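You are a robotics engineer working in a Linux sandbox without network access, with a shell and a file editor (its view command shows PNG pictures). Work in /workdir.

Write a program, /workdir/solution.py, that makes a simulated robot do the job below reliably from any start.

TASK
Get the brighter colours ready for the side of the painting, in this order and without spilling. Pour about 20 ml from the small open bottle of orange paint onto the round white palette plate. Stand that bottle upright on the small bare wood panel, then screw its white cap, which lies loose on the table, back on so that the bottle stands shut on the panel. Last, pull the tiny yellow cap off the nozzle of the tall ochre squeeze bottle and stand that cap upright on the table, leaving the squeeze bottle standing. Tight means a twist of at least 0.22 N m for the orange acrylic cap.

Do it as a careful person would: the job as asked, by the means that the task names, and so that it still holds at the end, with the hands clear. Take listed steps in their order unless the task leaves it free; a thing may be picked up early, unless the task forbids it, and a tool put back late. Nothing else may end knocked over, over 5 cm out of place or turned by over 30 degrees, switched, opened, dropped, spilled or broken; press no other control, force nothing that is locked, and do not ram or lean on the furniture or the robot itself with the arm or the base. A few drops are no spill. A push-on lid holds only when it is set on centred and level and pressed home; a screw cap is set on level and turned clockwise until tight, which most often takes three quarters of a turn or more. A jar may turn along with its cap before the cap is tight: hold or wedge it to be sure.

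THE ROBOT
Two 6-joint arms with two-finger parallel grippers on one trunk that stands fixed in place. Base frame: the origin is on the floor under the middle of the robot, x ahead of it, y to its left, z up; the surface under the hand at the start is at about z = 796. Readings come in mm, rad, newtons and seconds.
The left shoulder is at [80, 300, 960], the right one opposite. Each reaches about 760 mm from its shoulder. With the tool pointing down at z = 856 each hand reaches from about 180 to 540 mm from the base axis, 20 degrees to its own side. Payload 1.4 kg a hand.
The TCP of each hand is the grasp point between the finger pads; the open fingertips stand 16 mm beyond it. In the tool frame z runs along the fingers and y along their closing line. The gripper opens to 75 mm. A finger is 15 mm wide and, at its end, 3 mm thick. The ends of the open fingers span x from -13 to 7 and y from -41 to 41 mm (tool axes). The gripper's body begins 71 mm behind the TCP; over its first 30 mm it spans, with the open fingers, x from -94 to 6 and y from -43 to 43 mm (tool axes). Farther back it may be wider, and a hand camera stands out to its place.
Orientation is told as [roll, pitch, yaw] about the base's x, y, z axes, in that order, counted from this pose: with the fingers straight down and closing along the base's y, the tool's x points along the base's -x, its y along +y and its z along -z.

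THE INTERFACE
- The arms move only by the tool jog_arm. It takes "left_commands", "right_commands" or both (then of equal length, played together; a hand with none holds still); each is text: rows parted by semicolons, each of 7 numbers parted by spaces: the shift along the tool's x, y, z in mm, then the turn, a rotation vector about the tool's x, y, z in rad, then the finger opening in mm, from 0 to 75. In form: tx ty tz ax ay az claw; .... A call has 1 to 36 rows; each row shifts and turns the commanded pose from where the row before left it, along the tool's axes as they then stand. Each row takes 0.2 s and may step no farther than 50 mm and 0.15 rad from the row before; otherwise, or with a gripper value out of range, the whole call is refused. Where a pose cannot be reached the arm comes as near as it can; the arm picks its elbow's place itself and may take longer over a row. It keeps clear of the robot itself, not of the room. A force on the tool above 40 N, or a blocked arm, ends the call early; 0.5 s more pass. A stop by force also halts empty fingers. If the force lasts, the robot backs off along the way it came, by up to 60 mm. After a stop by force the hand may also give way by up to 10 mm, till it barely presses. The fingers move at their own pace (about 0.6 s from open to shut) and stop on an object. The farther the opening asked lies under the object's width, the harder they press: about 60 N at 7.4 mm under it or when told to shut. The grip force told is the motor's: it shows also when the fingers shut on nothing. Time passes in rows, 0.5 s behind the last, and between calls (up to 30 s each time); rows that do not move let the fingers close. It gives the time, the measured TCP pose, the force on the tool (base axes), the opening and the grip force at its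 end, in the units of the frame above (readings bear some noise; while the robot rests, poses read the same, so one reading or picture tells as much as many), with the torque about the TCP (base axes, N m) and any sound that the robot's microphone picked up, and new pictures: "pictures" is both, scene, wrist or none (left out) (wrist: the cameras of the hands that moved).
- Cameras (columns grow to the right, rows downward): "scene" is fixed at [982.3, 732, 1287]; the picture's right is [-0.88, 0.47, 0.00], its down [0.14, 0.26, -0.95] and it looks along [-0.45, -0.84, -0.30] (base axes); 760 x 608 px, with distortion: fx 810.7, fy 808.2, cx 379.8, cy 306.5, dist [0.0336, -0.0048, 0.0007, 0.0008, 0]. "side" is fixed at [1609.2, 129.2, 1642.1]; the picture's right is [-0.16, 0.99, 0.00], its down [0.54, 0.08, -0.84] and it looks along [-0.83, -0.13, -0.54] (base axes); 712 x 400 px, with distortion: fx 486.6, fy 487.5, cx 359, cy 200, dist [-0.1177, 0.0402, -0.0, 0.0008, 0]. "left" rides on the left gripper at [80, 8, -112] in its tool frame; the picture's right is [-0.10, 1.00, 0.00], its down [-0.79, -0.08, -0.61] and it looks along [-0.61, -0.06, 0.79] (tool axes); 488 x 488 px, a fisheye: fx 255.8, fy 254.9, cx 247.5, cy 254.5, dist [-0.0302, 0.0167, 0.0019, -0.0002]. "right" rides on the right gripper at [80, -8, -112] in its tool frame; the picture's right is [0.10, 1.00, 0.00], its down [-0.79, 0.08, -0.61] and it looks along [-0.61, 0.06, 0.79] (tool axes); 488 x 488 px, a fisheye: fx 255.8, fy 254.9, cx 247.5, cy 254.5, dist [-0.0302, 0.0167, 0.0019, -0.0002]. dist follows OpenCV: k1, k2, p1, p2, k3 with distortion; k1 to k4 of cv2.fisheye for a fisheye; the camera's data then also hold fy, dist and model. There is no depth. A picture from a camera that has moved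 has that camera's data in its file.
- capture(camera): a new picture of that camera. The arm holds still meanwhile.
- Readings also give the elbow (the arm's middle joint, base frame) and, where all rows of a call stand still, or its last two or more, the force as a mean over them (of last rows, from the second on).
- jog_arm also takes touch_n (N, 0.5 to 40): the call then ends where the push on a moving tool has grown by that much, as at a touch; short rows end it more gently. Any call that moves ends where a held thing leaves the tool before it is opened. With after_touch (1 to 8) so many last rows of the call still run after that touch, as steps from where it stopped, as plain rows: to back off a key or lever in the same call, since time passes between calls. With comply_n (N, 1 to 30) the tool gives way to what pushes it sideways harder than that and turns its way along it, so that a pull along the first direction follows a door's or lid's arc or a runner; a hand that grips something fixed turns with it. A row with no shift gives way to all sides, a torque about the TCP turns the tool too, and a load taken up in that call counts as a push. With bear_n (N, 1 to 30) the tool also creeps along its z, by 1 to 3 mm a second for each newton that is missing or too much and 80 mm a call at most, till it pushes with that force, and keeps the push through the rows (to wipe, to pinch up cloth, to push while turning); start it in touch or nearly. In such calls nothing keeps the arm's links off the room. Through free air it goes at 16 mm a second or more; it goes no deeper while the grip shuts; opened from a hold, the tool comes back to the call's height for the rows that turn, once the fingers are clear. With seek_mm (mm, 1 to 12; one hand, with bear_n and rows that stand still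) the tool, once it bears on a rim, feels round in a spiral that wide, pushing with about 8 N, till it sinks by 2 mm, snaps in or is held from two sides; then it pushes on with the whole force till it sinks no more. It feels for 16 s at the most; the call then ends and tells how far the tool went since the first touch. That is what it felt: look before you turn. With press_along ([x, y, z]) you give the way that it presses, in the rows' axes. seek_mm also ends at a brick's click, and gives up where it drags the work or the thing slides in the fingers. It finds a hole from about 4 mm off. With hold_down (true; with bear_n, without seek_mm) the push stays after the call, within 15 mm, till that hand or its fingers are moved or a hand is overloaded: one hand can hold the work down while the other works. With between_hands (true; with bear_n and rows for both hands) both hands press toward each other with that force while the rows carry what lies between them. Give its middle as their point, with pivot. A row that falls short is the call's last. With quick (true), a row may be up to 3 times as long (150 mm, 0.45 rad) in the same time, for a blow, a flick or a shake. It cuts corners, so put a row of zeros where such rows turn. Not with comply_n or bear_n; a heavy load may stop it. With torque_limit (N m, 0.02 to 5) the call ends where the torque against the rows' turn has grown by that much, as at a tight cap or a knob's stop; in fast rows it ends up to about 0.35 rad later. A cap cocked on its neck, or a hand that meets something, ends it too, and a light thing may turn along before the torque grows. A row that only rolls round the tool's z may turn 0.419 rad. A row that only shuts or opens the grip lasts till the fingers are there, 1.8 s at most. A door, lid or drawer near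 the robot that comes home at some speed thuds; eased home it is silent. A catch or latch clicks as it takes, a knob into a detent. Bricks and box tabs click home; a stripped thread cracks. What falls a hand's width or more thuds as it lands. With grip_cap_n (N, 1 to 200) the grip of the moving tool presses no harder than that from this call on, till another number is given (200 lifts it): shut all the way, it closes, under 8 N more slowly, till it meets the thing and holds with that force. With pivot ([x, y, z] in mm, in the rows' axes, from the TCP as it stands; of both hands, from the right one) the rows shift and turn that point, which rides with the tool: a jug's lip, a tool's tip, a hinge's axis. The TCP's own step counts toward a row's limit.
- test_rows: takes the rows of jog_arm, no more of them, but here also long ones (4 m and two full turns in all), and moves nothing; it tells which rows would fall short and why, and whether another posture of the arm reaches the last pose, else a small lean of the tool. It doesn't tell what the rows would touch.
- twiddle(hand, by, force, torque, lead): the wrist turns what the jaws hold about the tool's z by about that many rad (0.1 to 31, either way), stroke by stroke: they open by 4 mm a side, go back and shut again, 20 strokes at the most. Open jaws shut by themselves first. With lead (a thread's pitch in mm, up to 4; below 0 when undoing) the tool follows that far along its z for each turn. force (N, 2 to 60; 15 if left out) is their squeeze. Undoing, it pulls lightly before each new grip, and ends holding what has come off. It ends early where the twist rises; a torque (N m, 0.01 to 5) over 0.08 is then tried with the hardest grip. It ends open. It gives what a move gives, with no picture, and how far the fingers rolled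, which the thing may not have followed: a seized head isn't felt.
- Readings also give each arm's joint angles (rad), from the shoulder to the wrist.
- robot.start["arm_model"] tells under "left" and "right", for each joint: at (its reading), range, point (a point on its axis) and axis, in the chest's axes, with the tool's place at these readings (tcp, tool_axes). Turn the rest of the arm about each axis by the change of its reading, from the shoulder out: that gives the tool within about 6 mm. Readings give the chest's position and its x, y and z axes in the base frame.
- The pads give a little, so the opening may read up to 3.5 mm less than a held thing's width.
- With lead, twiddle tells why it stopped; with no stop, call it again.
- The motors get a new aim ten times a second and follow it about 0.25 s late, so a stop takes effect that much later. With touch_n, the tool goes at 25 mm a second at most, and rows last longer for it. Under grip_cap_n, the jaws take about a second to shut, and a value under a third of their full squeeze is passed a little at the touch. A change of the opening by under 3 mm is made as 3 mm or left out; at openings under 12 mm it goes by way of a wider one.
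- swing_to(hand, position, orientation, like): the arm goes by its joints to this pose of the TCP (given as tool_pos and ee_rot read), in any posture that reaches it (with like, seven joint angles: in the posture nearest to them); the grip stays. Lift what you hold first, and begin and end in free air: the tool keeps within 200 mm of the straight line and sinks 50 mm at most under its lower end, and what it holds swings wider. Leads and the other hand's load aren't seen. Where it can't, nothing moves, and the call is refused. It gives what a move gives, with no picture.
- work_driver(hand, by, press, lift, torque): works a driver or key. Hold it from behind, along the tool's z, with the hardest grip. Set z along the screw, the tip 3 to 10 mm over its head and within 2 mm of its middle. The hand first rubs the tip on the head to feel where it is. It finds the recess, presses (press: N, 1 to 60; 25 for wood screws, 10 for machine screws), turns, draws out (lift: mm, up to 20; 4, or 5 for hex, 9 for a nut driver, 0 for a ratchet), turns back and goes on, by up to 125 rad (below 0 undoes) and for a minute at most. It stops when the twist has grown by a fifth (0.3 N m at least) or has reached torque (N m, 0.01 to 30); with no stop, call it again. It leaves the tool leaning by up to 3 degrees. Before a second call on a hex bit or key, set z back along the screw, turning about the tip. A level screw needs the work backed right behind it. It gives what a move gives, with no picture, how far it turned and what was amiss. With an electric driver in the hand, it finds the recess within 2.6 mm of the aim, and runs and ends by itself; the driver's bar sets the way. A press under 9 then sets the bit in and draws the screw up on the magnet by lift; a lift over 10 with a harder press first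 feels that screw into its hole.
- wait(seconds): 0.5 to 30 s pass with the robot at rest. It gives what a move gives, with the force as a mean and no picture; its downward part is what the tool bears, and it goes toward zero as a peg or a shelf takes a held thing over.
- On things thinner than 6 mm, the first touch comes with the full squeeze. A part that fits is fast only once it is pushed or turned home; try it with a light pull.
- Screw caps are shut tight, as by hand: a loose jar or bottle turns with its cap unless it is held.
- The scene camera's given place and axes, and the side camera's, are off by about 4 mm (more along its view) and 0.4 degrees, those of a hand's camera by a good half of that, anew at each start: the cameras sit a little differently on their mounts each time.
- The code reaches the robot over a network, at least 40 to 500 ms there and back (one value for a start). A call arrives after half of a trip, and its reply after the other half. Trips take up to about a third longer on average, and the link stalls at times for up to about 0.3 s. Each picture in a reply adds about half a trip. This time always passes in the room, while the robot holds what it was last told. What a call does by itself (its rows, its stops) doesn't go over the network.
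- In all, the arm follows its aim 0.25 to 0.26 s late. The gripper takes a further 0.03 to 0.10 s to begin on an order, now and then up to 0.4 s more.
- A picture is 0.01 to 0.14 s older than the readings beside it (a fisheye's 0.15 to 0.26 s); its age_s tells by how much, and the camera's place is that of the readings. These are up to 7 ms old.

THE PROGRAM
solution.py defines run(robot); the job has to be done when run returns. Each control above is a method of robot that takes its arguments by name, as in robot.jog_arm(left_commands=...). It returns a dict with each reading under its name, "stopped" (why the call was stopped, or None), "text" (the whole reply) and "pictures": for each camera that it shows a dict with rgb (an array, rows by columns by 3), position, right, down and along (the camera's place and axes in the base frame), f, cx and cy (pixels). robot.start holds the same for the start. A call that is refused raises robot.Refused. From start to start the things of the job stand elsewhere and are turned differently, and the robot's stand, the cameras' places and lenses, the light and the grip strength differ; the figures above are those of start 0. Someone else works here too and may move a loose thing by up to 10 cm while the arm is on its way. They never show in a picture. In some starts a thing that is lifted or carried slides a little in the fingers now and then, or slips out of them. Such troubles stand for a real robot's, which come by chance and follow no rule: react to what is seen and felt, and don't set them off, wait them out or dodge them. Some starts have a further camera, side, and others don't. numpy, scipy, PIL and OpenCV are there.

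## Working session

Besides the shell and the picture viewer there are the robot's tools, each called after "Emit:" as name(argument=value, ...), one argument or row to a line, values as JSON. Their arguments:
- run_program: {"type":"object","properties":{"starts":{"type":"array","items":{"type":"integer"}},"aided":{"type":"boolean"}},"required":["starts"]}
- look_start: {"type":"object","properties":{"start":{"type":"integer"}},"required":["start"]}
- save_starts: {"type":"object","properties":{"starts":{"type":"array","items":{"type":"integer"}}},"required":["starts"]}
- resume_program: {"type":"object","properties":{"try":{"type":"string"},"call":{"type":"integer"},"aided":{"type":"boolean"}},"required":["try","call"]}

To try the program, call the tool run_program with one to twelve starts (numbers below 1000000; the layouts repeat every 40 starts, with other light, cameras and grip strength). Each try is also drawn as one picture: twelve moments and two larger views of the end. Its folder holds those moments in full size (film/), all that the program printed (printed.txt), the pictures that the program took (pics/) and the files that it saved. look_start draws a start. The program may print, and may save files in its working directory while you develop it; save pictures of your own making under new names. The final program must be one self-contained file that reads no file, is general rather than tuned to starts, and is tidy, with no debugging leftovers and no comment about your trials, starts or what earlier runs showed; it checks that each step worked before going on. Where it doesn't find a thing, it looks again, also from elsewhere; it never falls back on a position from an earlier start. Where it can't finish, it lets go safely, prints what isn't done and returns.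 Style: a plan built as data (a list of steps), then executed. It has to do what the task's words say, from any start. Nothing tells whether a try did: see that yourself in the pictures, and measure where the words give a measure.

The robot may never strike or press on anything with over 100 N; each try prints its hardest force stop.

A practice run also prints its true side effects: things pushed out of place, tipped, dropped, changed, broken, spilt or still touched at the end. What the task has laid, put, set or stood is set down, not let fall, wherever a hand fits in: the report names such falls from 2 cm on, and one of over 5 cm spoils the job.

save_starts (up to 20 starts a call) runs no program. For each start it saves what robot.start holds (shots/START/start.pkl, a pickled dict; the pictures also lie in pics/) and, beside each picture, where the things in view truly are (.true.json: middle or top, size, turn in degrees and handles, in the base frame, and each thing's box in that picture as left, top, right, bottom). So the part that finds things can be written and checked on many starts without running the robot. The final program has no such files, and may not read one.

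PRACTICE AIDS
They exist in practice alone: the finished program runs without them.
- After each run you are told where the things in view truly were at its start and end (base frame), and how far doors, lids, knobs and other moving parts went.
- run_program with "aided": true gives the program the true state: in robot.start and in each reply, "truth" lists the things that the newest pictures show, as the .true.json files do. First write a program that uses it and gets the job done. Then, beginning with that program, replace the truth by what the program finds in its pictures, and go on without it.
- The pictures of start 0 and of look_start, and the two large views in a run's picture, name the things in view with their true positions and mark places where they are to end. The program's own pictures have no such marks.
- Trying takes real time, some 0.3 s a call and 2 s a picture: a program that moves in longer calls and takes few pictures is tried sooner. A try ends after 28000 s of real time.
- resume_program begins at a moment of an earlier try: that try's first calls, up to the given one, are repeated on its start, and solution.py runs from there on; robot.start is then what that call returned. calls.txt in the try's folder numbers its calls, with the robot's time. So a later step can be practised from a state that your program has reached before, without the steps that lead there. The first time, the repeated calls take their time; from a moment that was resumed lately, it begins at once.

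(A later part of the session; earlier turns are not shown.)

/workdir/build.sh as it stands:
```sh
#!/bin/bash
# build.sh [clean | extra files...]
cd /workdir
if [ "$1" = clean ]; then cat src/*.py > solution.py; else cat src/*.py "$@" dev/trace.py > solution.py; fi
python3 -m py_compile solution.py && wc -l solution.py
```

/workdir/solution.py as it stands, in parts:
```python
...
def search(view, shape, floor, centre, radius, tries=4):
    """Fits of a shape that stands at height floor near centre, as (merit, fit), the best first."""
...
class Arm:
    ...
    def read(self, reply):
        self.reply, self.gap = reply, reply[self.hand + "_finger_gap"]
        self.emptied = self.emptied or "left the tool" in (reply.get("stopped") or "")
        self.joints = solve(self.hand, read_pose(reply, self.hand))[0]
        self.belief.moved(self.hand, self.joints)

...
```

Emit:
run_program(
  starts=[6,24,28,45],
  aided=true,
)

```text
start 6: the program ran to its end; ended at 426 s after 221 calls; force stops 0; side effects: none; picture: runs/037_start6/film.png
truly, at the start (base frame, mm): orange acrylic bottle middle [335.0, -144.0, 871.0], turned -24.0 degrees; palette plate middle [750.0, -252.0, 816.0], turned -90.0 degrees; bare wood panel middle [426.0, -292.0, 804.0], turned -90.0 degrees; yellow paint squeeze bottle middle [570.0, -361.0, 903.0], turned -74.0 degrees; green flat brush middle [402.0, 307.0, 810.0], turned 28.0 degrees; orange acrylic cap middle [450.0, -410.0, 808.0], turned -90.0 degrees; nozzle cap middle [570.0, -361.0, 1005.0], turned -74.0 degrees; black pencil middle [555.0, 438.0, 804.0], turned 4.0 degrees; red tube plug middle [496.0, 496.0, 810.0], turned 12.0 degrees; gesso jar lid middle [438.0, 538.0, 829.0], turned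 -90.0 degrees; gesso jar middle [438.0, 538.0, 816.0], turned -90.0 degrees; clear brush guard middle [567.0, 482.0, 806.0], turned 13.0 degrees; brown pointed brush middle [573.0, 514.0, 808.0], turned -168.0 degrees; clear brush tube middle [571.0, 513.0, 810.0], turned 12.0 degrees; pink eraser middle [525.0, 554.0, 806.0], turned -76.0 degrees; paper towel roll middle [641.0, -463.0, 939.0], turned -90.0 degrees
truly, at the end (base frame, mm): orange acrylic bottle middle [409.0, -275.0, 875.0], turned -151.0 degrees; palette plate middle [750.0, -252.0, 816.0], turned -90.0 degrees; bare wood panel middle [426.0, -292.0, 804.0], turned -90.0 degrees; yellow paint squeeze bottle middle [570.0, -361.0, 903.0], turned -74.0 degrees; orange acrylic cap middle [409.0, -275.0, 937.0], turned 23.0 degrees; green flat brush middle [402.0, 307.0, 810.0], turned 28.0 degrees; black pencil middle [555.0, 438.0, 804.0], turned 4.0 degrees; red tube plug middle [496.0, 496.0, 810.0], turned 12.0 degrees; gesso jar lid middle [438.0, 538.0, 829.0], turned -90.0 degrees; gesso jar middle [438.0, 538.0, 816.0], turned -90.0 degrees; clear brush guard middle [567.0, 482.0, 806.0], turned 13.0 degrees; nozzle cap middle [451.0, -408.0, 805.0], turned -23.0 degrees; brown pointed brush middle [573.0, 514.0, 808.0], turned -168.0 degrees; clear brush tube middle [571.0, 513.0, 810.0], turned 12.0 degrees; pink eraser middle [525.0, 554.0, 806.0], turned -76.0 degrees; paper towel roll middle [641.0, -463.0, 939.0], turned -90.0 degrees
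truly, parts that move: pail's wire loop turns from 0 (shut) to 85 (open) degrees: -0 at the start, -0 to -0 on the way, -0 at the end
MOVED bottle [-24.  23.  -0.]
MOVED plate [39. -3. -0.]
About 20 ml of paint lie on the plate.
MOVED panel [60. 58. -0.]
MOVED cap [37. 12. -0.]
The white cap is tight: it stood a twist of 0.73 N m.
MOVED squeeze [-13. -29.  -0.]
All done.

start 24: the program ran to its end; ended at 454 s after 285 calls; force stops 0; side effects: none; picture: runs/037_start24/film.png
truly, at the start (base frame, mm): orange acrylic bottle middle [730.0, -95.0, 871.0], turned 59.0 degrees; palette plate middle [598.0, -500.0, 816.0], turned -180.0 degrees; bare wood panel middle [550.0, -218.0, 804.0], turned 13.0 degrees; yellow paint squeeze bottle middle [488.0, -355.0, 903.0], turned 180.0 degrees; orange acrylic cap middle [440.0, -200.0, 808.0], turned -180.0 degrees; paper towel roll middle [387.0, -391.0, 939.0], turned 180.0 degrees; roll's loose sheet middle [352.0, -389.0, 940.0], its own corners [[393.0, -432.0, 801.0], [362.0, -336.0, 800.0], [369.0, -326.0, 1076.0], [404.0, -426.0, 1078.0]], 7% lying open; nozzle cap middle [488.0, -355.0, 1005.0], turned 180.0 degrees; black flat brush middle [349.0, -522.0, 902.0], turned -3.0 degrees; wide wash brush middle [345.0, -545.0, 901.0], turned -10.0 degrees; water pail middle [402.0, -550.0, 856.0], turned 180.0 degrees; pail's wire loop middle [407.0, -645.0, 898.0], turned to -0.0 degrees (shut 0.0, open 85.0)
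truly, at the end (base frame, mm): orange acrylic bottle middle [562.0, -200.0, 875.0], turned 19.0 degrees; palette plate middle [597.0, -500.0, 816.0], turned -180.0 degrees; bare wood panel middle [550.0, -218.0, 804.0], turned 13.0 degrees; yellow paint squeeze bottle middle [488.0, -355.0, 903.0], turned -180.0 degrees; orange acrylic cap middle [562.0, -200.0, 937.0], turned -27.0 degrees; nozzle cap middle [443.0, -197.0, 805.0], turned -145.0 degrees; paper towel roll middle [387.0, -391.0, 939.0], turned 180.0 degrees; roll's loose sheet middle [352.0, -389.0, 940.0], its own corners [[393.0, -432.0, 801.0], [362.0, -336.0, 800.0], [369.0, -326.0, 1076.0], [404.0, -426.0, 1078.0]], 7% lying open; black flat brush middle [349.0, -522.0, 902.0], turned -3.0 degrees
truly, parts that move: pail's wire loop turns from 0 (shut) to 85 (open) degrees: -0 at the start, -0 to -0 on the way, -0 at the end; teal spray bottle trigger turns from 0 (shut) to 18 (open) degrees: -0 at the start, -0 to -0 on the way, -0 at the end
MOVED bottle [35. 31. -0.]
MOVED plate [-41. -71.  -0.]
About 21 ml of paint lie on the plate.
MOVED panel [-84.  53.  -0.]
MOVED cap [ 28. -20.  -0.]
The white cap is tight: it stood a twist of 0.73 N m.
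MOVED squeeze [-37. -11.  -0.]
All done.

start 28: the program ran to its end; ended at 312 s after 212 calls; force stops 0; side effects: none; picture: runs/037_start28/film.png
truly, at the start (base frame, mm): orange acrylic bottle middle [470.0, -20.0, 871.0], turned -90.0 degrees; palette plate middle [750.0, -152.0, 816.0], turned -90.0 degrees; bare wood panel middle [459.0, -217.0, 804.0], turned 91.0 degrees; yellow paint squeeze bottle middle [539.0, -337.0, 903.0], turned -84.0 degrees; orange acrylic cap middle [450.0, -310.0, 808.0], turned -90.0 degrees; green flat brush middle [402.0, 407.0, 810.0], turned 28.0 degrees; nozzle cap middle [539.0, -337.0, 1005.0], turned -84.0 degrees; taped painting middle [620.0, 208.0, 802.0], turned -92.0 degrees; paper towel roll middle [641.0, -363.0, 939.0], turned -90.0 degrees; roll's loose sheet middle [639.0, -398.0, 940.0], its own corners [[682.0, -357.0, 801.0], [586.0, -388.0, 800.0], [577.0, -379.0, 1076.0], [676.0, -346.0, 1078.0]], 7% lying open; black pencil middle [555.0, 538.0, 804.0], turned 4.0 degrees; red tube plug middle [496.0, 596.0, 810.0], turned 12.0 degrees; clear brush guard middle [567.0, 582.0, 806.0], turned 13.0 degrees; gesso jar lid middle [438.0, 638.0, 829.0], turned -90.0 degrees; gesso jar middle [438.0, 638.0, 816.0], turned -90.0 degrees; brown pointed brush middle [573.0, 614.0, 808.0], turned -168.0 degrees
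truly, at the end (base frame, mm): orange acrylic bottle middle [465.0, -223.0, 875.0], turned 160.0 degrees; palette plate middle [750.0, -152.0, 816.0], turned -90.0 degrees; bare wood panel middle [460.0, -217.0, 804.0], turned 91.0 degrees; yellow paint squeeze bottle middle [539.0, -337.0, 903.0], turned -83.0 degrees; orange acrylic cap middle [465.0, -223.0, 937.0], turned 13.0 degrees; green flat brush middle [402.0, 407.0, 810.0], turned 28.0 degrees; paper towel roll middle [641.0, -363.0, 939.0], turned -90.0 degrees; nozzle cap middle [447.0, -327.0, 805.0], turned -64.0 degrees; taped painting middle [620.0, 208.0, 802.0], turned -92.0 degrees; roll's loose sheet middle [639.0, -398.0, 940.0], its own corners [[682.0, -357.0, 801.0], [586.0, -388.0, 800.0], [577.0, -379.0, 1076.0], [676.0, -346.0, 1078.0]], 7% lying open; black pencil middle [555.0, 538.0, 804.0], turned 4.0 degrees; red tube plug middle [496.0, 596.0, 810.0], turned 12.0 degrees; clear brush guard middle [567.0, 582.0, 806.0], turned 13.0 degrees; gesso jar lid middle [438.0, 638.0, 829.0], turned -90.0 degrees; gesso jar middle [438.0, 638.0, 816.0], turned -90.0 degrees; brown pointed brush middle [573.0, 614.0, 808.0], turned -168.0 degrees
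truly, parts that move: pail's wire loop turns from 0 (shut) to 85 (open) degrees: -0 at the start, -0 to -0 on the way, -0 at the end
MOVED bottle [46. -9. -0.]
MOVED plate [ 44. -19.  -0.]
About 20 ml of paint lie on the plate.
MOVED panel [-33.   1.  -0.]
MOVED cap [15. 71. -0.]
The white cap is tight: it stood a twist of 0.70 N m.
MOVED squeeze [36. 81. -0.]
All done.

start 45: the program ran to its end; ended at 336 s after 227 calls; force stops 0; side effects: none; picture: runs/037_start45/film.png
truly, at the start (base frame, mm): orange acrylic bottle middle [394.0, -9.0, 871.0], turned 66.0 degrees; palette plate middle [800.0, -202.0, 816.0], turned -90.0 degrees; bare wood panel middle [508.0, -243.0, 804.0], turned -4.0 degrees; yellow paint squeeze bottle middle [631.0, -317.0, 903.0], turned 96.0 degrees; green flat brush middle [452.0, 357.0, 810.0], turned 28.0 degrees; orange acrylic cap middle [500.0, -360.0, 808.0], turned -90.0 degrees; nozzle cap middle [631.0, -317.0, 1005.0], turned 96.0 degrees; black pencil middle [605.0, 488.0, 804.0], turned 4.0 degrees; red tube plug middle [546.0, 546.0, 810.0], turned 12.0 degrees; gesso jar lid middle [488.0, 588.0, 829.0], turned -90.0 degrees; gesso jar middle [488.0, 588.0, 816.0], turned -90.0 degrees; taped painting middle [670.0, 158.0, 802.0], turned -92.0 degrees; paper towel roll middle [691.0, -413.0, 939.0], turned -90.0 degrees; clear brush guard middle [617.0, 532.0, 806.0], turned 13.0 degrees; roll's loose sheet middle [689.0, -448.0, 940.0], its own corners [[732.0, -407.0, 801.0], [636.0, -438.0, 800.0], [627.0, -429.0, 1076.0], [726.0, -396.0, 1078.0]], 7% lying open; brown pointed brush middle [623.0, 564.0, 808.0], turned -168.0 degrees
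truly, at the end (base frame, mm): orange acrylic bottle middle [502.0, -234.0, 875.0], turned -65.0 degrees; palette plate middle [800.0, -202.0, 816.0], turned -90.0 degrees; bare wood panel middle [509.0, -242.0, 804.0], turned -4.0 degrees; yellow paint squeeze bottle middle [630.0, -317.0, 903.0], turned 95.0 degrees; green flat brush middle [452.0, 357.0, 810.0], turned 28.0 degrees; orange acrylic cap middle [502.0, -234.0, 937.0], turned 34.0 degrees; black pencil middle [605.0, 488.0, 804.0], turned 4.0 degrees; nozzle cap middle [502.0, -360.0, 805.0], turned -171.0 degrees; red tube plug middle [546.0, 546.0, 810.0], turned 12.0 degrees; gesso jar lid middle [488.0, 588.0, 829.0], turned -90.0 degrees; gesso jar middle [488.0, 588.0, 816.0], turned -90.0 degrees; clear brush guard middle [617.0, 532.0, 806.0], turned 13.0 degrees; paper towel roll middle [691.0, -413.0, 939.0], turned -90.0 degrees; taped painting middle [670.0, 158.0, 802.0], turned -92.0 degrees; brown pointed brush middle [623.0, 564.0, 808.0], turned -168.0 degrees; roll's loose sheet middle [689.0, -448.0, 940.0], its own corners [[732.0, -407.0, 801.0], [636.0, -438.0, 800.0], [627.0, -429.0, 1076.0], [726.0, -396.0, 1078.0]], 7% lying open
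truly, parts that move: pail's wire loop turns from 0 (shut) to 85 (open) degrees: -0 at the start, -0 to -0 on the way, -0 at the end
MOVED bottle [44. 10. -0.]
MOVED plate [ 83. -23.  -0.]
About 19 ml of paint lie on the plate.
MOVED panel [ 28. -89.  -0.]
MOVED cap [-39.   4.  -0.]
The white cap is tight: it stood a twist of 0.70 N m.
MOVED squeeze [-33.   3.  -0.]
All done.
```

```bash
cd /workdir && ./build.sh clean && python3 - <<'E'
import ast,re,collections,tokenize,io
s=open('solution.py').read();t=ast.parse(s)
names=collections.Counter(re.findall(r'[A-Za-z_]\w*',s))
defs=[n.name for n in ast.walk(t) if isinstance(n,(ast.FunctionDef,ast.ClassDef))]
defs+=[x.id for n in t.body if isinstance(n,ast.Assign) for tg in n.targets for x in ast.walk(tg) if isinstance(x,ast.Name)]
defs+=[a.asname or a.name for n in t.body if isinstance(n,(ast.Import,ast.ImportFrom)) for a in n.names]
print('unused',[d for d in defs if names[d]<2])
for f in ast.walk(t):
    if isinstance(f,ast.FunctionDef):
        loads={x.id for x in ast.walk(f) if isinstance(x,ast.Name) and isinstance(x.ctx,ast.Load)}
        st={x.id for x in ast.walk(f) if isinstance(x,ast.Name) and isinstance(x.ctx,ast.Store)}|{a.arg for a in f.args.args}
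        u=st-loads-{'_','self'}
        if u: print('local',f.name,u)
print('long',[i for i,l in enumerate(s.split('\n'),1) if len(l)>120])
print([l.strip() for l in s.split('\n') if re.search(r'open\(|pickle|truth|debug|TODO|while ',l) ])
E
cp solution.py clean_038.py
```

```text
1881 solution.py
unused []
local creases {'eye_height', 'height'}
local probes {'eye'}
local probes {'eye'}
long []
["The arms' readings are some degrees off the truth, so a Kalman filter learns the joint", '"""Go through true poses, one a row, while the load in newtons changes to a new one."""', 'while path[-1] != 1:', '"""Pour while the hand\'s camera measures the puddle, and top it up if it is short."""', 'while index < len(PLAN):']
```

Emit:
run_program(
  starts=[520,521,523,525,526,527,529,530,531,532,533,534],
)

```text
start 520: the program ran to its end; ended at 312 s after 199 calls; force stops 0; side effects: none; picture: runs/038_start520/film.png
truly, at the start (base frame, mm): orange acrylic bottle middle [470.0, -20.0, 871.0], turned -90.0 degrees; palette plate middle [750.0, -152.0, 816.0], turned -90.0 degrees; bare wood panel middle [429.0, -190.0, 804.0], turned -93.0 degrees; yellow paint squeeze bottle middle [557.0, -169.0, 903.0], turned 179.0 degrees; orange acrylic cap middle [450.0, -310.0, 808.0], turned -90.0 degrees; green flat brush middle [402.0, 407.0, 810.0], turned 28.0 degrees; nozzle cap middle [557.0, -169.0, 1005.0], turned 179.0 degrees; taped painting middle [620.0, 208.0, 802.0], turned -92.0 degrees; paper towel roll middle [641.0, -363.0, 939.0], turned -90.0 degrees; roll's loose sheet middle [639.0, -398.0, 940.0], its own corners [[682.0, -357.0, 801.0], [586.0, -388.0, 800.0], [577.0, -379.0, 1076.0], [676.0, -346.0, 1078.0]], 7% lying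 open; black pencil middle [555.0, 538.0, 804.0], turned 4.0 degrees; red tube plug middle [496.0, 596.0, 810.0], turned 12.0 degrees; clear brush guard middle [567.0, 582.0, 806.0], turned 13.0 degrees; gesso jar lid middle [438.0, 638.0, 829.0], turned -90.0 degrees; gesso jar middle [438.0, 638.0, 816.0], turned -90.0 degrees; brown pointed brush middle [573.0, 614.0, 808.0], turned -168.0 degrees
truly, at the end (base frame, mm): orange acrylic bottle middle [434.0, -188.0, 875.0], turned -86.0 degrees; palette plate middle [750.0, -152.0, 816.0], turned -90.0 degrees; bare wood panel middle [429.0, -190.0, 804.0], turned -93.0 degrees; yellow paint squeeze bottle middle [556.0, -169.0, 903.0], turned 180.0 degrees; orange acrylic cap middle [434.0, -188.0, 937.0], turned 0.0 degrees; green flat brush middle [402.0, 407.0, 810.0], turned 28.0 degrees; nozzle cap middle [454.0, -308.0, 805.0], turned -145.0 degrees; taped painting middle [620.0, 208.0, 802.0], turned -92.0 degrees; paper towel roll middle [641.0, -363.0, 939.0], turned -90.0 degrees; roll's loose sheet middle [639.0, -398.0, 940.0], its own corners [[682.0, -357.0, 801.0], [586.0, -388.0, 800.0], [577.0, -379.0, 1076.0], [676.0, -346.0, 1078.0]], 7% lying open; black pencil middle [555.0, 538.0, 804.0], turned 4.0 degrees; red tube plug middle [496.0, 596.0, 810.0], turned 12.0 degrees; clear brush guard middle [567.0, 582.0, 806.0], turned 13.0 degrees; gesso jar lid middle [438.0, 638.0, 829.0], turned -90.0 degrees; gesso jar middle [438.0, 638.0, 816.0], turned -90.0 degrees; brown pointed brush middle [573.0, 614.0, 808.0], turned -168.0 degrees
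truly, parts that move: pail's wire loop turns from 0 (shut) to 85 (open) degrees: -0 at the start, -0 to -0 on the way, -0 at the end
About 19 ml of paint lie on the plate.
The white cap is tight: it stood a twist of 0.58 N m.
All done.

start 521: the program ran to its end; ended at 313 s after 195 calls; force stops 0; side effects: none; picture: runs/038_start521/film.png
truly, at the start (base frame, mm): orange acrylic bottle middle [470.0, -20.0, 871.0], turned -90.0 degrees; palette plate middle [750.0, -152.0, 816.0], turned -90.0 degrees; bare wood panel middle [465.0, -189.0, 804.0], turned -162.0 degrees; yellow paint squeeze bottle middle [605.0, -262.0, 903.0], turned -90.0 degrees; orange acrylic cap middle [450.0, -310.0, 808.0], turned -90.0 degrees; green flat brush middle [402.0, 407.0, 810.0], turned 28.0 degrees; nozzle cap middle [605.0, -262.0, 1005.0], turned -90.0 degrees; taped painting middle [620.0, 208.0, 802.0], turned -92.0 degrees; paper towel roll middle [641.0, -363.0, 939.0], turned -90.0 degrees; roll's loose sheet middle [639.0, -398.0, 940.0], its own corners [[682.0, -357.0, 801.0], [586.0, -388.0, 800.0], [577.0, -379.0, 1076.0], [676.0, -346.0, 1078.0]], 7% lying open; black pencil middle [555.0, 538.0, 804.0], turned 4.0 degrees; red tube plug middle [496.0, 596.0, 810.0], turned 12.0 degrees; clear brush guard middle [567.0, 582.0, 806.0], turned 13.0 degrees; gesso jar lid middle [438.0, 638.0, 829.0], turned -90.0 degrees; gesso jar middle [438.0, 638.0, 816.0], turned -90.0 degrees; brown pointed brush middle [573.0, 614.0, 808.0], turned -168.0 degrees
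truly, at the end (base frame, mm): orange acrylic bottle middle [473.0, -192.0, 875.0], turned 154.0 degrees; palette plate middle [750.0, -152.0, 816.0], turned -90.0 degrees; bare wood panel middle [465.0, -189.0, 804.0], turned -162.0 degrees; yellow paint squeeze bottle middle [604.0, -262.0, 903.0], turned -90.0 degrees; orange acrylic cap middle [473.0, -192.0, 937.0], turned 3.0 degrees; green flat brush middle [402.0, 407.0, 810.0], turned 28.0 degrees; nozzle cap middle [451.0, -311.0, 805.0], turned 15.0 degrees; taped painting middle [620.0, 208.0, 802.0], turned -92.0 degrees; paper towel roll middle [641.0, -363.0, 939.0], turned -90.0 degrees; roll's loose sheet middle [639.0, -398.0, 940.0], its own corners [[682.0, -357.0, 801.0], [586.0, -388.0, 800.0], [577.0, -379.0, 1076.0], [676.0, -346.0, 1078.0]], 7% lying open; black pencil middle [555.0, 538.0, 804.0], turned 4.0 degrees; red tube plug middle [496.0, 596.0, 810.0], turned 12.0 degrees; clear brush guard middle [567.0, 582.0, 806.0], turned 13.0 degrees; gesso jar lid middle [438.0, 638.0, 829.0], turned -90.0 degrees; gesso jar middle [438.0, 638.0, 816.0], turned -90.0 degrees; brown pointed brush middle [573.0, 614.0, 808.0], turned -168.0 degrees
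truly, parts that move: pail's wire loop turns from 0 (shut) to 85 (open) degrees: -0 at the start, -0 to -0 on the way, -0 at the end; teal spray bottle trigger turns from 0 (shut) to 18 (open) degrees: -0 at the start, -0 to -0 on the way, -0 at the end
About 18 ml of paint lie on the plate.
The white cap is tight: it stood a twist of 0.64 N m.
All done.

start 523: the program ran to its end; ended at 361 s after 215 calls; force stops 0; side effects: none; picture: runs/038_start523/film.png
truly, at the start (base frame, mm): orange acrylic bottle middle [470.0, -70.0, 871.0], turned -90.0 degrees; palette plate middle [750.0, -202.0, 816.0], turned -90.0 degrees; bare wood panel middle [440.0, -235.0, 804.0], turned 0.0 degrees; yellow paint squeeze bottle middle [531.0, -369.0, 903.0], turned 118.0 degrees; green flat brush middle [402.0, 357.0, 810.0], turned 28.0 degrees; orange acrylic cap middle [450.0, -360.0, 808.0], turned -90.0 degrees; nozzle cap middle [531.0, -369.0, 1005.0], turned 118.0 degrees; black pencil middle [555.0, 488.0, 804.0], turned 4.0 degrees; red tube plug middle [496.0, 546.0, 810.0], turned 12.0 degrees; paper towel roll middle [641.0, -413.0, 939.0], turned -90.0 degrees; taped painting middle [620.0, 158.0, 802.0], turned -92.0 degrees; roll's loose sheet middle [639.0, -448.0, 940.0], its own corners [[682.0, -407.0, 801.0], [586.0, -438.0, 800.0], [577.0, -429.0, 1076.0], [676.0, -396.0, 1078.0]], 7% lying open; gesso jar lid middle [438.0, 588.0, 829.0], turned -90.0 degrees; clear brush guard middle [567.0, 532.0, 806.0], turned 13.0 degrees; gesso jar middle [438.0, 588.0, 816.0], turned -90.0 degrees; brown pointed brush middle [573.0, 564.0, 808.0], turned -168.0 degrees
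truly, at the end (base frame, mm): orange acrylic bottle middle [443.0, -230.0, 875.0], turned -118.0 degrees; palette plate middle [750.0, -202.0, 816.0], turned -90.0 degrees; bare wood panel middle [440.0, -235.0, 804.0], turned 0.0 degrees; yellow paint squeeze bottle middle [530.0, -370.0, 903.0], turned 117.0 degrees; orange acrylic cap middle [443.0, -230.0, 937.0], turned 81.0 degrees; green flat brush middle [402.0, 357.0, 810.0], turned 28.0 degrees; black pencil middle [555.0, 488.0, 804.0], turned 4.0 degrees; nozzle cap middle [434.0, -362.0, 805.0], turned 156.0 degrees; red tube plug middle [496.0, 546.0, 810.0], turned 12.0 degrees; taped painting middle [620.0, 158.0, 802.0], turned -92.0 degrees; paper towel roll middle [641.0, -413.0, 939.0], turned -90.0 degrees; gesso jar lid middle [438.0, 588.0, 829.0], turned -90.0 degrees; clear brush guard middle [567.0, 532.0, 806.0], turned 13.0 degrees; gesso jar middle [438.0, 588.0, 816.0], turned -90.0 degrees; roll's loose sheet middle [639.0, -448.0, 940.0], its own corners [[682.0, -407.0, 801.0], [586.0, -438.0, 800.0], [577.0, -429.0, 1076.0], [676.0, -396.0, 1078.0]], 7% lying open; brown pointed brush middle [573.0, 564.0, 808.0], turned -168.0 degrees
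truly, parts that move: pail's wire loop turns from 0 (shut) to 85 (open) degrees: -0 at the start, -0 to -0 on the way, -0 at the end
Could not take the orange bottle: the right arm was stopped: stopped in row 8 (right hand): the held thing left the tool; the commanded pose is now the measured one.
About 20 ml of paint lie on the plate.
The white cap is tight: it stood a twist of 0.58 N m.
All done.

start 525: the program ran to its end; ended at 399 s after 220 calls; force stops 0; side effects: none; picture: runs/038_start525/film.png
truly, at the start (base frame, mm): orange acrylic bottle middle [394.0, -9.0, 871.0], turned 66.0 degrees; palette plate middle [800.0, -202.0, 816.0], turned -90.0 degrees; bare wood panel middle [508.0, -243.0, 804.0], turned -4.0 degrees; yellow paint squeeze bottle middle [631.0, -317.0, 903.0], turned 96.0 degrees; green flat brush middle [452.0, 357.0, 810.0], turned 28.0 degrees; orange acrylic cap middle [500.0, -360.0, 808.0], turned -90.0 degrees; nozzle cap middle [631.0, -317.0, 1005.0], turned 96.0 degrees; black pencil middle [605.0, 488.0, 804.0], turned 4.0 degrees; red tube plug middle [546.0, 546.0, 810.0], turned 12.0 degrees; gesso jar lid middle [488.0, 588.0, 829.0], turned -90.0 degrees; gesso jar middle [488.0, 588.0, 816.0], turned -90.0 degrees; taped painting middle [670.0, 158.0, 802.0], turned -92.0 degrees; paper towel roll middle [691.0, -413.0, 939.0], turned -90.0 degrees; clear brush guard middle [617.0, 532.0, 806.0], turned 13.0 degrees; roll's loose sheet middle [689.0, -448.0, 940.0], its own corners [[732.0, -407.0, 801.0], [636.0, -438.0, 800.0], [627.0, -429.0, 1076.0], [726.0, -396.0, 1078.0]], 7% lying open; brown pointed brush middle [623.0, 564.0, 808.0], turned -168.0 degrees
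truly, at the end (base frame, mm): orange acrylic bottle middle [488.0, -229.0, 875.0], turned -71.0 degrees; palette plate middle [800.0, -202.0, 816.0], turned -90.0 degrees; bare wood panel middle [508.0, -243.0, 804.0], turned -4.0 degrees; yellow paint squeeze bottle middle [630.0, -317.0, 903.0], turned 95.0 degrees; green flat brush middle [452.0, 357.0, 810.0], turned 28.0 degrees; orange acrylic cap middle [488.0, -229.0, 937.0], turned 11.0 degrees; black pencil middle [605.0, 488.0, 804.0], turned 4.0 degrees; red tube plug middle [546.0, 546.0, 810.0], turned 12.0 degrees; gesso jar lid middle [488.0, 588.0, 829.0], turned -90.0 degrees; nozzle cap middle [500.0, -361.0, 805.0], turned 169.0 degrees; gesso jar middle [488.0, 588.0, 816.0], turned -90.0 degrees; clear brush guard middle [617.0, 532.0, 806.0], turned 13.0 degrees; paper towel roll middle [691.0, -413.0, 939.0], turned -90.0 degrees; taped painting middle [670.0, 158.0, 802.0], turned -92.0 degrees; brown pointed brush middle [623.0, 564.0, 808.0], turned -168.0 degrees; clear brush tube middle [621.0, 563.0, 810.0], turned 12.0 degrees
truly, parts that move: pail's wire loop turns from 0 (shut) to 85 (open) degrees: -0 at the start, -0 to -0 on the way, -0 at the end
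About 21 ml of paint lie on the plate.
The white cap is tight: it stood a twist of 0.65 N m.
All done.

start 526: the program ran to its end; ended at 352 s after 184 calls; force stops 0; side effects: none; picture: runs/038_start526/film.png
truly, at the start (base frame, mm): orange acrylic bottle middle [335.0, -144.0, 871.0], turned -25.0 degrees; palette plate middle [750.0, -252.0, 816.0], turned -90.0 degrees; bare wood panel middle [426.0, -292.0, 804.0], turned -90.0 degrees; yellow paint squeeze bottle middle [570.0, -361.0, 903.0], turned -74.0 degrees; green flat brush middle [402.0, 307.0, 810.0], turned 28.0 degrees; orange acrylic cap middle [450.0, -410.0, 808.0], turned -90.0 degrees; nozzle cap middle [570.0, -361.0, 1005.0], turned -74.0 degrees; black pencil middle [555.0, 438.0, 804.0], turned 4.0 degrees; red tube plug middle [496.0, 496.0, 810.0], turned 12.0 degrees; gesso jar lid middle [438.0, 538.0, 829.0], turned -90.0 degrees; gesso jar middle [438.0, 538.0, 816.0], turned -90.0 degrees; clear brush guard middle [567.0, 482.0, 806.0], turned 13.0 degrees; brown pointed brush middle [573.0, 514.0, 808.0], turned -168.0 degrees; clear brush tube middle [571.0, 513.0, 810.0], turned 12.0 degrees; paper towel roll middle [641.0, -463.0, 939.0], turned -90.0 degrees; pink eraser middle [525.0, 554.0, 806.0], turned -76.0 degrees
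truly, at the end (base frame, mm): orange acrylic bottle middle [406.0, -277.0, 875.0], turned -152.0 degrees; palette plate middle [750.0, -252.0, 816.0], turned -90.0 degrees; bare wood panel middle [426.0, -292.0, 804.0], turned -90.0 degrees; yellow paint squeeze bottle middle [570.0, -361.0, 903.0], turned -74.0 degrees; orange acrylic cap middle [406.0, -277.0, 937.0], turned 23.0 degrees; green flat brush middle [402.0, 307.0, 810.0], turned 28.0 degrees; black pencil middle [555.0, 438.0, 804.0], turned 4.0 degrees; red tube plug middle [496.0, 496.0, 810.0], turned 12.0 degrees; gesso jar lid middle [438.0, 538.0, 829.0], turned -90.0 degrees; gesso jar middle [438.0, 538.0, 816.0], turned -90.0 degrees; clear brush guard middle [567.0, 482.0, 806.0], turned 13.0 degrees; nozzle cap middle [452.0, -409.0, 805.0], turned -9.0 degrees; brown pointed brush middle [573.0, 514.0, 808.0], turned -168.0 degrees; clear brush tube middle [571.0, 513.0, 810.0], turned 12.0 degrees; pink eraser middle [525.0, 554.0, 806.0], turned -76.0 degrees; paper towel roll middle [641.0, -463.0, 939.0], turned -90.0 degrees
truly, parts that move: pail's wire loop turns from 0 (shut) to 85 (open) degrees: -0 at the start, -0 to -0 on the way, -0 at the end
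About 21 ml of paint lie on the plate.
The white cap is tight: it stood a twist of 0.73 N m.
All done.

start 527: the program ran to its end; ended at 315 s after 197 calls; force stops 0; side effects: none; picture: runs/038_start527/film.png
truly, at the start (base frame, mm): orange acrylic bottle middle [470.0, -20.0, 871.0], turned -90.0 degrees; palette plate middle [750.0, -152.0, 816.0], turned -90.0 degrees; bare wood panel middle [440.0, -185.0, 804.0], turned 0.0 degrees; yellow paint squeeze bottle middle [578.0, -268.0, 903.0], turned -1.0 degrees; orange acrylic cap middle [450.0, -310.0, 808.0], turned -90.0 degrees; green flat brush middle [402.0, 407.0, 810.0], turned 28.0 degrees; nozzle cap middle [578.0, -268.0, 1005.0], turned -1.0 degrees; taped painting middle [620.0, 208.0, 802.0], turned -92.0 degrees; paper towel roll middle [641.0, -363.0, 939.0], turned -90.0 degrees; roll's loose sheet middle [639.0, -398.0, 940.0], its own corners [[682.0, -357.0, 801.0], [586.0, -388.0, 800.0], [577.0, -379.0, 1076.0], [676.0, -346.0, 1078.0]], 7% lying open; black pencil middle [555.0, 538.0, 804.0], turned 4.0 degrees; red tube plug middle [496.0, 596.0, 810.0], turned 12.0 degrees; clear brush guard middle [567.0, 582.0, 806.0], turned 13.0 degrees; gesso jar lid middle [438.0, 638.0, 829.0], turned -90.0 degrees; gesso jar middle [438.0, 638.0, 816.0], turned -90.0 degrees; brown pointed brush middle [573.0, 614.0, 808.0], turned -168.0 degrees
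truly, at the end (base frame, mm): orange acrylic bottle middle [446.0, -184.0, 875.0], turned -117.0 degrees; palette plate middle [750.0, -152.0, 816.0], turned -90.0 degrees; bare wood panel middle [440.0, -185.0, 804.0], turned 0.0 degrees; yellow paint squeeze bottle middle [578.0, -268.0, 903.0], turned -1.0 degrees; orange acrylic cap middle [446.0, -184.0, 937.0], turned 18.0 degrees; green flat brush middle [402.0, 407.0, 810.0], turned 28.0 degrees; nozzle cap middle [450.0, -311.0, 805.0], turned 84.0 degrees; taped painting middle [620.0, 208.0, 802.0], turned -92.0 degrees; paper towel roll middle [641.0, -363.0, 939.0], turned -90.0 degrees; roll's loose sheet middle [639.0, -398.0, 940.0], its own corners [[682.0, -357.0, 801.0], [586.0, -388.0, 800.0], [577.0, -379.0, 1076.0], [676.0, -346.0, 1078.0]], 7% lying open; black pencil middle [555.0, 538.0, 804.0], turned 4.0 degrees; red tube plug middle [496.0, 596.0, 810.0], turned 12.0 degrees; clear brush guard middle [567.0, 582.0, 806.0], turned 13.0 degrees; gesso jar lid middle [438.0, 638.0, 829.0], turned -90.0 degrees; gesso jar middle [438.0, 638.0, 816.0], turned -90.0 degrees; brown pointed brush middle [573.0, 614.0, 808.0], turned -168.0 degrees
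truly, parts that move: pail's wire loop turns from 0 (shut) to 85 (open) degrees: -0 at the start, -0 to -0 on the way, -0 at the end
About 18 ml of paint lie on the plate.
The white cap is tight: it stood a twist of 0.71 N m.
All done.

start 529: the program ran to its end; ended at 438 s after 245 calls; force stops 0; side effects: none; picture: runs/038_start529/film.png
truly, at the start (base frame, mm): orange acrylic bottle middle [403.0, 18.0, 871.0], turned -56.0 degrees; palette plate middle [800.0, -152.0, 816.0], turned -90.0 degrees; bare wood panel middle [527.0, -205.0, 804.0], turned 91.0 degrees; yellow paint squeeze bottle middle [655.0, -262.0, 903.0], turned -90.0 degrees; orange acrylic cap middle [500.0, -310.0, 808.0], turned -90.0 degrees; green flat brush middle [452.0, 407.0, 810.0], turned 28.0 degrees; nozzle cap middle [655.0, -262.0, 1005.0], turned -90.0 degrees; taped painting middle [670.0, 208.0, 802.0], turned -92.0 degrees; paper towel roll middle [691.0, -363.0, 939.0], turned -90.0 degrees; roll's loose sheet middle [689.0, -398.0, 940.0], its own corners [[732.0, -357.0, 801.0], [636.0, -388.0, 800.0], [627.0, -379.0, 1076.0], [726.0, -346.0, 1078.0]], 7% lying open; black pencil middle [605.0, 538.0, 804.0], turned 4.0 degrees; red tube plug middle [546.0, 596.0, 810.0], turned 12.0 degrees; gesso jar lid middle [488.0, 638.0, 829.0], turned -90.0 degrees; gesso jar middle [488.0, 638.0, 816.0], turned -90.0 degrees; clear brush guard middle [617.0, 582.0, 806.0], turned 13.0 degrees; brown pointed brush middle [623.0, 614.0, 808.0], turned -168.0 degrees
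truly, at the end (base frame, mm): orange acrylic bottle middle [529.0, -197.0, 875.0], turned -166.0 degrees; palette plate middle [800.0, -141.0, 816.0], turned -88.0 degrees; bare wood panel middle [528.0, -205.0, 804.0], turned 91.0 degrees; yellow paint squeeze bottle middle [654.0, -262.0, 903.0], turned -90.0 degrees; green flat brush middle [452.0, 407.0, 810.0], turned 28.0 degrees; orange acrylic cap middle [529.0, -197.0, 937.0], turned -8.0 degrees; nozzle cap middle [501.0, -315.0, 805.0], turned -16.0 degrees; paper towel roll middle [691.0, -363.0, 939.0], turned -90.0 degrees; taped painting middle [670.0, 208.0, 802.0], turned -92.0 degrees; roll's loose sheet middle [689.0, -398.0, 940.0], its own corners [[732.0, -357.0, 801.0], [636.0, -388.0, 800.0], [627.0, -379.0, 1076.0], [726.0, -346.0, 1078.0]], 7% lying open; black pencil middle [605.0, 538.0, 804.0], turned 4.0 degrees; red tube plug middle [546.0, 596.0, 810.0], turned 12.0 degrees; gesso jar lid middle [488.0, 638.0, 829.0], turned -90.0 degrees; gesso jar middle [488.0, 638.0, 816.0], turned -90.0 degrees; clear brush guard middle [617.0, 582.0, 806.0], turned 13.0 degrees; brown pointed brush middle [623.0, 614.0, 808.0], turned -168.0 degrees
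truly, parts that move: pail's wire loop turns from 0 (shut) to 85 (open) degrees: -0 at the start, -0 to -0 on the way, -0 at the end
Could not pour 20 ml on the plate: the right arm was stopped: stopped in row 4 (right hand): the arm was blocked; the commanded pose is now the measured one.
About 21 ml of paint lie on the plate.
The white cap is tight: it stood a twist of 0.59 N m.
All done.

start 530: the program ran to its end; ended at 450 s after 214 calls; force stops 0; side effects: none; picture: runs/038_start530/film.png
truly, at the start (base frame, mm): orange acrylic bottle middle [397.0, -66.0, 871.0], turned -170.0 degrees; palette plate middle [800.0, -202.0, 816.0], turned -90.0 degrees; bare wood panel middle [490.0, -235.0, 804.0], turned 0.0 degrees; yellow paint squeeze bottle middle [607.0, -270.0, 903.0], turned -105.0 degrees; green flat brush middle [452.0, 357.0, 810.0], turned 28.0 degrees; orange acrylic cap middle [500.0, -360.0, 808.0], turned -90.0 degrees; nozzle cap middle [607.0, -270.0, 1005.0], turned -105.0 degrees; black pencil middle [605.0, 488.0, 804.0], turned 4.0 degrees; red tube plug middle [546.0, 546.0, 810.0], turned 12.0 degrees; gesso jar lid middle [488.0, 588.0, 829.0], turned -90.0 degrees; gesso jar middle [488.0, 588.0, 816.0], turned -90.0 degrees; paper towel roll middle [691.0, -413.0, 939.0], turned -90.0 degrees; taped painting middle [670.0, 158.0, 802.0], turned -92.0 degrees; clear brush guard middle [617.0, 532.0, 806.0], turned 13.0 degrees; roll's loose sheet middle [689.0, -448.0, 940.0], its own corners [[732.0, -407.0, 801.0], [636.0, -438.0, 800.0], [627.0, -429.0, 1076.0], [726.0, -396.0, 1078.0]], 7% lying open; brown pointed brush middle [623.0, 564.0, 808.0], turned -168.0 degrees
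truly, at the end (base frame, mm): orange acrylic bottle middle [482.0, -221.0, 875.0], turned 149.0 degrees; palette plate middle [800.0, -202.0, 816.0], turned -90.0 degrees; bare wood panel middle [490.0, -235.0, 804.0], turned 0.0 degrees; yellow paint squeeze bottle middle [606.0, -271.0, 903.0], turned -106.0 degrees; green flat brush middle [452.0, 357.0, 810.0], turned 28.0 degrees; orange acrylic cap middle [482.0, -221.0, 937.0], turned 17.0 degrees; black pencil middle [605.0, 488.0, 804.0], turned 4.0 degrees; red tube plug middle [546.0, 546.0, 810.0], turned 12.0 degrees; nozzle cap middle [502.0, -362.0, 805.0], turned -66.0 degrees; gesso jar lid middle [488.0, 588.0, 829.0], turned -90.0 degrees; gesso jar middle [488.0, 588.0, 816.0], turned -90.0 degrees; clear brush guard middle [617.0, 532.0, 806.0], turned 13.0 degrees; taped painting middle [670.0, 158.0, 802.0], turned -92.0 degrees; paper towel roll middle [691.0, -413.0, 939.0], turned -90.0 degrees; brown pointed brush middle [623.0, 564.0, 808.0], turned -168.0 degrees; clear brush tube middle [621.0, 563.0, 810.0], turned 12.0 degrees
truly, parts that move: pail's wire loop turns from 0 (shut) to 85 (open) degrees: -0 at the start, -0 to -0 on the way, -0 at the end
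About 22 ml of paint lie on the plate.
The white cap is tight: it stood a twist of 0.60 N m.
All done.

start 531: the program ran to its end; ended at 342 s after 191 calls; force stops 0; side effects: none; picture: runs/038_start531/film.png
truly, at the start (base frame, mm): orange acrylic bottle middle [354.0, 70.0, 871.0], turned 78.0 degrees; palette plate middle [750.0, -152.0, 816.0], turned -90.0 degrees; bare wood panel middle [472.0, -194.0, 804.0], turned 12.0 degrees; yellow paint squeeze bottle middle [605.0, -262.0, 903.0], turned -90.0 degrees; orange acrylic cap middle [450.0, -310.0, 808.0], turned -90.0 degrees; green flat brush middle [402.0, 407.0, 810.0], turned 28.0 degrees; nozzle cap middle [605.0, -262.0, 1005.0], turned -90.0 degrees; taped painting middle [620.0, 208.0, 802.0], turned -92.0 degrees; paper towel roll middle [641.0, -363.0, 939.0], turned -90.0 degrees; roll's loose sheet middle [639.0, -398.0, 940.0], its own corners [[682.0, -357.0, 801.0], [586.0, -388.0, 800.0], [577.0, -379.0, 1076.0], [676.0, -346.0, 1078.0]], 7% lying open; black pencil middle [555.0, 538.0, 804.0], turned 4.0 degrees; red tube plug middle [496.0, 596.0, 810.0], turned 12.0 degrees; clear brush guard middle [567.0, 582.0, 806.0], turned 13.0 degrees; gesso jar lid middle [438.0, 638.0, 829.0], turned -90.0 degrees; gesso jar middle [438.0, 638.0, 816.0], turned -90.0 degrees; brown pointed brush middle [573.0, 614.0, 808.0], turned -168.0 degrees
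truly, at the end (base frame, mm): orange acrylic bottle middle [473.0, -197.0, 875.0], turned -57.0 degrees; palette plate middle [750.0, -152.0, 816.0], turned -90.0 degrees; bare wood panel middle [472.0, -194.0, 804.0], turned 12.0 degrees; yellow paint squeeze bottle middle [604.0, -262.0, 903.0], turned -90.0 degrees; orange acrylic cap middle [473.0, -197.0, 937.0], turned -2.0 degrees; green flat brush middle [402.0, 407.0, 810.0], turned 28.0 degrees; nozzle cap middle [451.0, -311.0, 805.0], turned 11.0 degrees; paper towel roll middle [641.0, -363.0, 939.0], turned -90.0 degrees; taped painting middle [620.0, 208.0, 802.0], turned -92.0 degrees; roll's loose sheet middle [639.0, -398.0, 940.0], its own corners [[682.0, -357.0, 801.0], [586.0, -388.0, 800.0], [577.0, -379.0, 1076.0], [676.0, -346.0, 1078.0]], 7% lying open; black pencil middle [555.0, 538.0, 804.0], turned 4.0 degrees; red tube plug middle [496.0, 596.0, 810.0], turned 12.0 degrees; gesso jar lid middle [438.0, 638.0, 829.0], turned -90.0 degrees; clear brush guard middle [567.0, 582.0, 806.0], turned 13.0 degrees; gesso jar middle [438.0, 638.0, 816.0], turned -90.0 degrees; brown pointed brush middle [573.0, 614.0, 808.0], turned -168.0 degrees
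truly, parts that move: pail's wire loop turns from 0 (shut) to 85 (open) degrees: -0 at the start, -0 to -0 on the way, -0 at the end; teal spray bottle trigger turns from 0 (shut) to 18 (open) degrees: -0 at the start, -0 to -0 on the way, -0 at the end
About 18 ml of paint lie on the plate.
The white cap is tight: it stood a twist of 0.62 N m.
All done.

start 532: the program ran to its end; ended at 311 s after 192 calls; force stops 0; side effects: none; picture: runs/038_start532/film.png
truly, at the start (base frame, mm): orange acrylic bottle middle [520.0, -20.0, 871.0], turned -90.0 degrees; palette plate middle [800.0, -152.0, 816.0], turned -90.0 degrees; bare wood panel middle [480.0, -185.0, 804.0], turned 169.0 degrees; yellow paint squeeze bottle middle [634.0, -222.0, 903.0], turned -175.0 degrees; orange acrylic cap middle [500.0, -310.0, 808.0], turned -90.0 degrees; green flat brush middle [452.0, 407.0, 810.0], turned 28.0 degrees; nozzle cap middle [634.0, -222.0, 1005.0], turned -175.0 degrees; taped painting middle [670.0, 208.0, 802.0], turned -92.0 degrees; paper towel roll middle [691.0, -363.0, 939.0], turned -90.0 degrees; roll's loose sheet middle [689.0, -398.0, 940.0], its own corners [[732.0, -357.0, 801.0], [636.0, -388.0, 800.0], [627.0, -379.0, 1076.0], [726.0, -346.0, 1078.0]], 7% lying open; black pencil middle [605.0, 538.0, 804.0], turned 4.0 degrees; red tube plug middle [546.0, 596.0, 810.0], turned 12.0 degrees; gesso jar lid middle [488.0, 638.0, 829.0], turned -90.0 degrees; gesso jar middle [488.0, 638.0, 816.0], turned -90.0 degrees; clear brush guard middle [617.0, 582.0, 806.0], turned 13.0 degrees; brown pointed brush middle [623.0, 614.0, 808.0], turned -168.0 degrees
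truly, at the end (base frame, mm): orange acrylic bottle middle [482.0, -183.0, 875.0], turned -97.0 degrees; palette plate middle [800.0, -152.0, 816.0], turned -90.0 degrees; bare wood panel middle [481.0, -185.0, 804.0], turned 169.0 degrees; yellow paint squeeze bottle middle [634.0, -222.0, 903.0], turned -176.0 degrees; orange acrylic cap middle [482.0, -183.0, 937.0], turned 9.0 degrees; green flat brush middle [452.0, 407.0, 810.0], turned 28.0 degrees; nozzle cap middle [500.0, -311.0, 805.0], turned -121.0 degrees; paper towel roll middle [691.0, -363.0, 939.0], turned -90.0 degrees; taped painting middle [670.0, 208.0, 802.0], turned -92.0 degrees; roll's loose sheet middle [689.0, -398.0, 940.0], its own corners [[732.0, -357.0, 801.0], [636.0, -388.0, 800.0], [627.0, -379.0, 1076.0], [726.0, -346.0, 1078.0]], 7% lying open; black pencil middle [605.0, 538.0, 804.0], turned 4.0 degrees; red tube plug middle [546.0, 596.0, 810.0], turned 12.0 degrees; gesso jar lid middle [488.0, 638.0, 829.0], turned -90.0 degrees; gesso jar middle [488.0, 638.0, 816.0], turned -90.0 degrees; clear brush guard middle [617.0, 582.0, 806.0], turned 13.0 degrees; brown pointed brush middle [623.0, 614.0, 808.0], turned -168.0 degrees
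truly, parts that move: pail's wire loop turns from 0 (shut) to 85 (open) degrees: -0 at the start, -0 to -0 on the way, -0 at the end
About 21 ml of paint lie on the plate.
The white cap is tight: it stood a twist of 0.68 N m.
All done.

start 533: the program ran to its end; ended at 351 s after 196 calls; force stops 0; side effects: none; picture: runs/038_start533/film.png
truly, at the start (base frame, mm): orange acrylic bottle middle [332.0, -79.0, 871.0], turned 147.0 degrees; palette plate middle [750.0, -202.0, 816.0], turned -90.0 degrees; bare wood panel middle [471.0, -227.0, 804.0], turned 104.0 degrees; yellow paint squeeze bottle middle [521.0, -377.0, 903.0], turned -102.0 degrees; green flat brush middle [402.0, 357.0, 810.0], turned 28.0 degrees; orange acrylic cap middle [450.0, -360.0, 808.0], turned -90.0 degrees; black pencil middle [555.0, 488.0, 804.0], turned 4.0 degrees; nozzle cap middle [521.0, -377.0, 1005.0], turned -102.0 degrees; taped painting middle [620.0, 158.0, 802.0], turned -92.0 degrees; red tube plug middle [496.0, 546.0, 810.0], turned 12.0 degrees; gesso jar lid middle [438.0, 588.0, 829.0], turned -90.0 degrees; clear brush guard middle [567.0, 532.0, 806.0], turned 13.0 degrees; gesso jar middle [438.0, 588.0, 816.0], turned -90.0 degrees; brown pointed brush middle [573.0, 564.0, 808.0], turned -168.0 degrees; clear brush tube middle [571.0, 563.0, 810.0], turned 12.0 degrees; pink eraser middle [525.0, 604.0, 806.0], turned -76.0 degrees
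truly, at the end (base frame, mm): orange acrylic bottle middle [476.0, -228.0, 875.0], turned 19.0 degrees; palette plate middle [750.0, -202.0, 816.0], turned -90.0 degrees; bare wood panel middle [472.0, -227.0, 804.0], turned 104.0 degrees; yellow paint squeeze bottle middle [520.0, -377.0, 903.0], turned -102.0 degrees; orange acrylic cap middle [476.0, -228.0, 937.0], turned 76.0 degrees; green flat brush middle [402.0, 357.0, 810.0], turned 28.0 degrees; nozzle cap middle [433.0, -360.0, 805.0], turned -92.0 degrees; black pencil middle [555.0, 488.0, 804.0], turned 4.0 degrees; taped painting middle [620.0, 158.0, 802.0], turned -92.0 degrees; red tube plug middle [496.0, 546.0, 810.0], turned 12.0 degrees; paper towel roll middle [641.0, -413.0, 939.0], turned -90.0 degrees; gesso jar lid middle [438.0, 588.0, 829.0], turned -90.0 degrees; clear brush guard middle [567.0, 532.0, 806.0], turned 13.0 degrees; roll's loose sheet middle [639.0, -448.0, 940.0], its own corners [[682.0, -407.0, 801.0], [586.0, -438.0, 800.0], [577.0, -429.0, 1076.0], [676.0, -396.0, 1078.0]], 7% lying open; gesso jar middle [438.0, 588.0, 816.0], turned -90.0 degrees; brown pointed brush middle [573.0, 564.0, 808.0], turned -168.0 degrees
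truly, parts that move: pail's wire loop turns from 0 (shut) to 85 (open) degrees: -0 at the start, -0 to -0 on the way, -0 at the end
About 21 ml of paint lie on the plate.
The white cap is tight: it stood a twist of 0.62 N m.
All done.

start 534: the program ran to its end; ended at 340 s after 201 calls; force stops 0; side effects: none; picture: runs/038_start534/film.png
truly, at the start (base frame, mm): orange acrylic bottle middle [470.0, -20.0, 871.0], turned -90.0 degrees; palette plate middle [750.0, -152.0, 816.0], turned -90.0 degrees; bare wood panel middle [446.0, -201.0, 804.0], turned 87.0 degrees; yellow paint squeeze bottle middle [605.0, -262.0, 903.0], turned -90.0 degrees; orange acrylic cap middle [450.0, -310.0, 808.0], turned -90.0 degrees; green flat brush middle [402.0, 407.0, 810.0], turned 28.0 degrees; nozzle cap middle [605.0, -262.0, 1005.0], turned -90.0 degrees; taped painting middle [620.0, 208.0, 802.0], turned -92.0 degrees; paper towel roll middle [641.0, -363.0, 939.0], turned -90.0 degrees; roll's loose sheet middle [639.0, -398.0, 940.0], its own corners [[682.0, -357.0, 801.0], [586.0, -388.0, 800.0], [577.0, -379.0, 1076.0], [676.0, -346.0, 1078.0]], 7% lying open; black pencil middle [555.0, 538.0, 804.0], turned 4.0 degrees; red tube plug middle [496.0, 596.0, 810.0], turned 12.0 degrees; clear brush guard middle [567.0, 582.0, 806.0], turned 13.0 degrees; gesso jar lid middle [438.0, 638.0, 829.0], turned -90.0 degrees; gesso jar middle [438.0, 638.0, 816.0], turned -90.0 degrees; brown pointed brush middle [573.0, 614.0, 808.0], turned -168.0 degrees
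truly, at the end (base frame, mm): orange acrylic bottle middle [449.0, -202.0, 875.0], turned 154.0 degrees; palette plate middle [750.0, -152.0, 816.0], turned -90.0 degrees; bare wood panel middle [446.0, -201.0, 804.0], turned 87.0 degrees; yellow paint squeeze bottle middle [604.0, -263.0, 903.0], turned -90.0 degrees; orange acrylic cap middle [449.0, -202.0, 937.0], turned -3.0 degrees; green flat brush middle [402.0, 407.0, 810.0], turned 28.0 degrees; nozzle cap middle [453.0, -314.0, 805.0], turned -5.0 degrees; taped painting middle [620.0, 208.0, 802.0], turned -92.0 degrees; paper towel roll middle [641.0, -363.0, 939.0], turned -90.0 degrees; roll's loose sheet middle [639.0, -398.0, 940.0], its own corners [[682.0, -357.0, 801.0], [586.0, -388.0, 800.0], [577.0, -379.0, 1076.0], [676.0, -346.0, 1078.0]], 7% lying open; black pencil middle [555.0, 538.0, 804.0], turned 4.0 degrees; clear brush guard middle [567.0, 582.0, 806.0], turned 13.0 degrees; gesso jar lid middle [438.0, 638.0, 829.0], turned -90.0 degrees; gesso jar middle [438.0, 638.0, 816.0], turned -90.0 degrees; brown pointed brush middle [573.0, 614.0, 808.0], turned -168.0 degrees; clear brush tube middle [571.0, 613.0, 810.0], turned 12.0 degrees
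truly, parts that move: pail's wire loop turns from 0 (shut) to 85 (open) degrees: -0 at the start, -0 to -0 on the way, -0 at the end; teal spray bottle trigger turns from 0 (shut) to 18 (open) degrees: -0 at the start, -0 to -0 on the way, -0 at the end
About 19 ml of paint lie on the plate.
The white cap is tight: it stood a twist of 0.65 N m.
All done.
```

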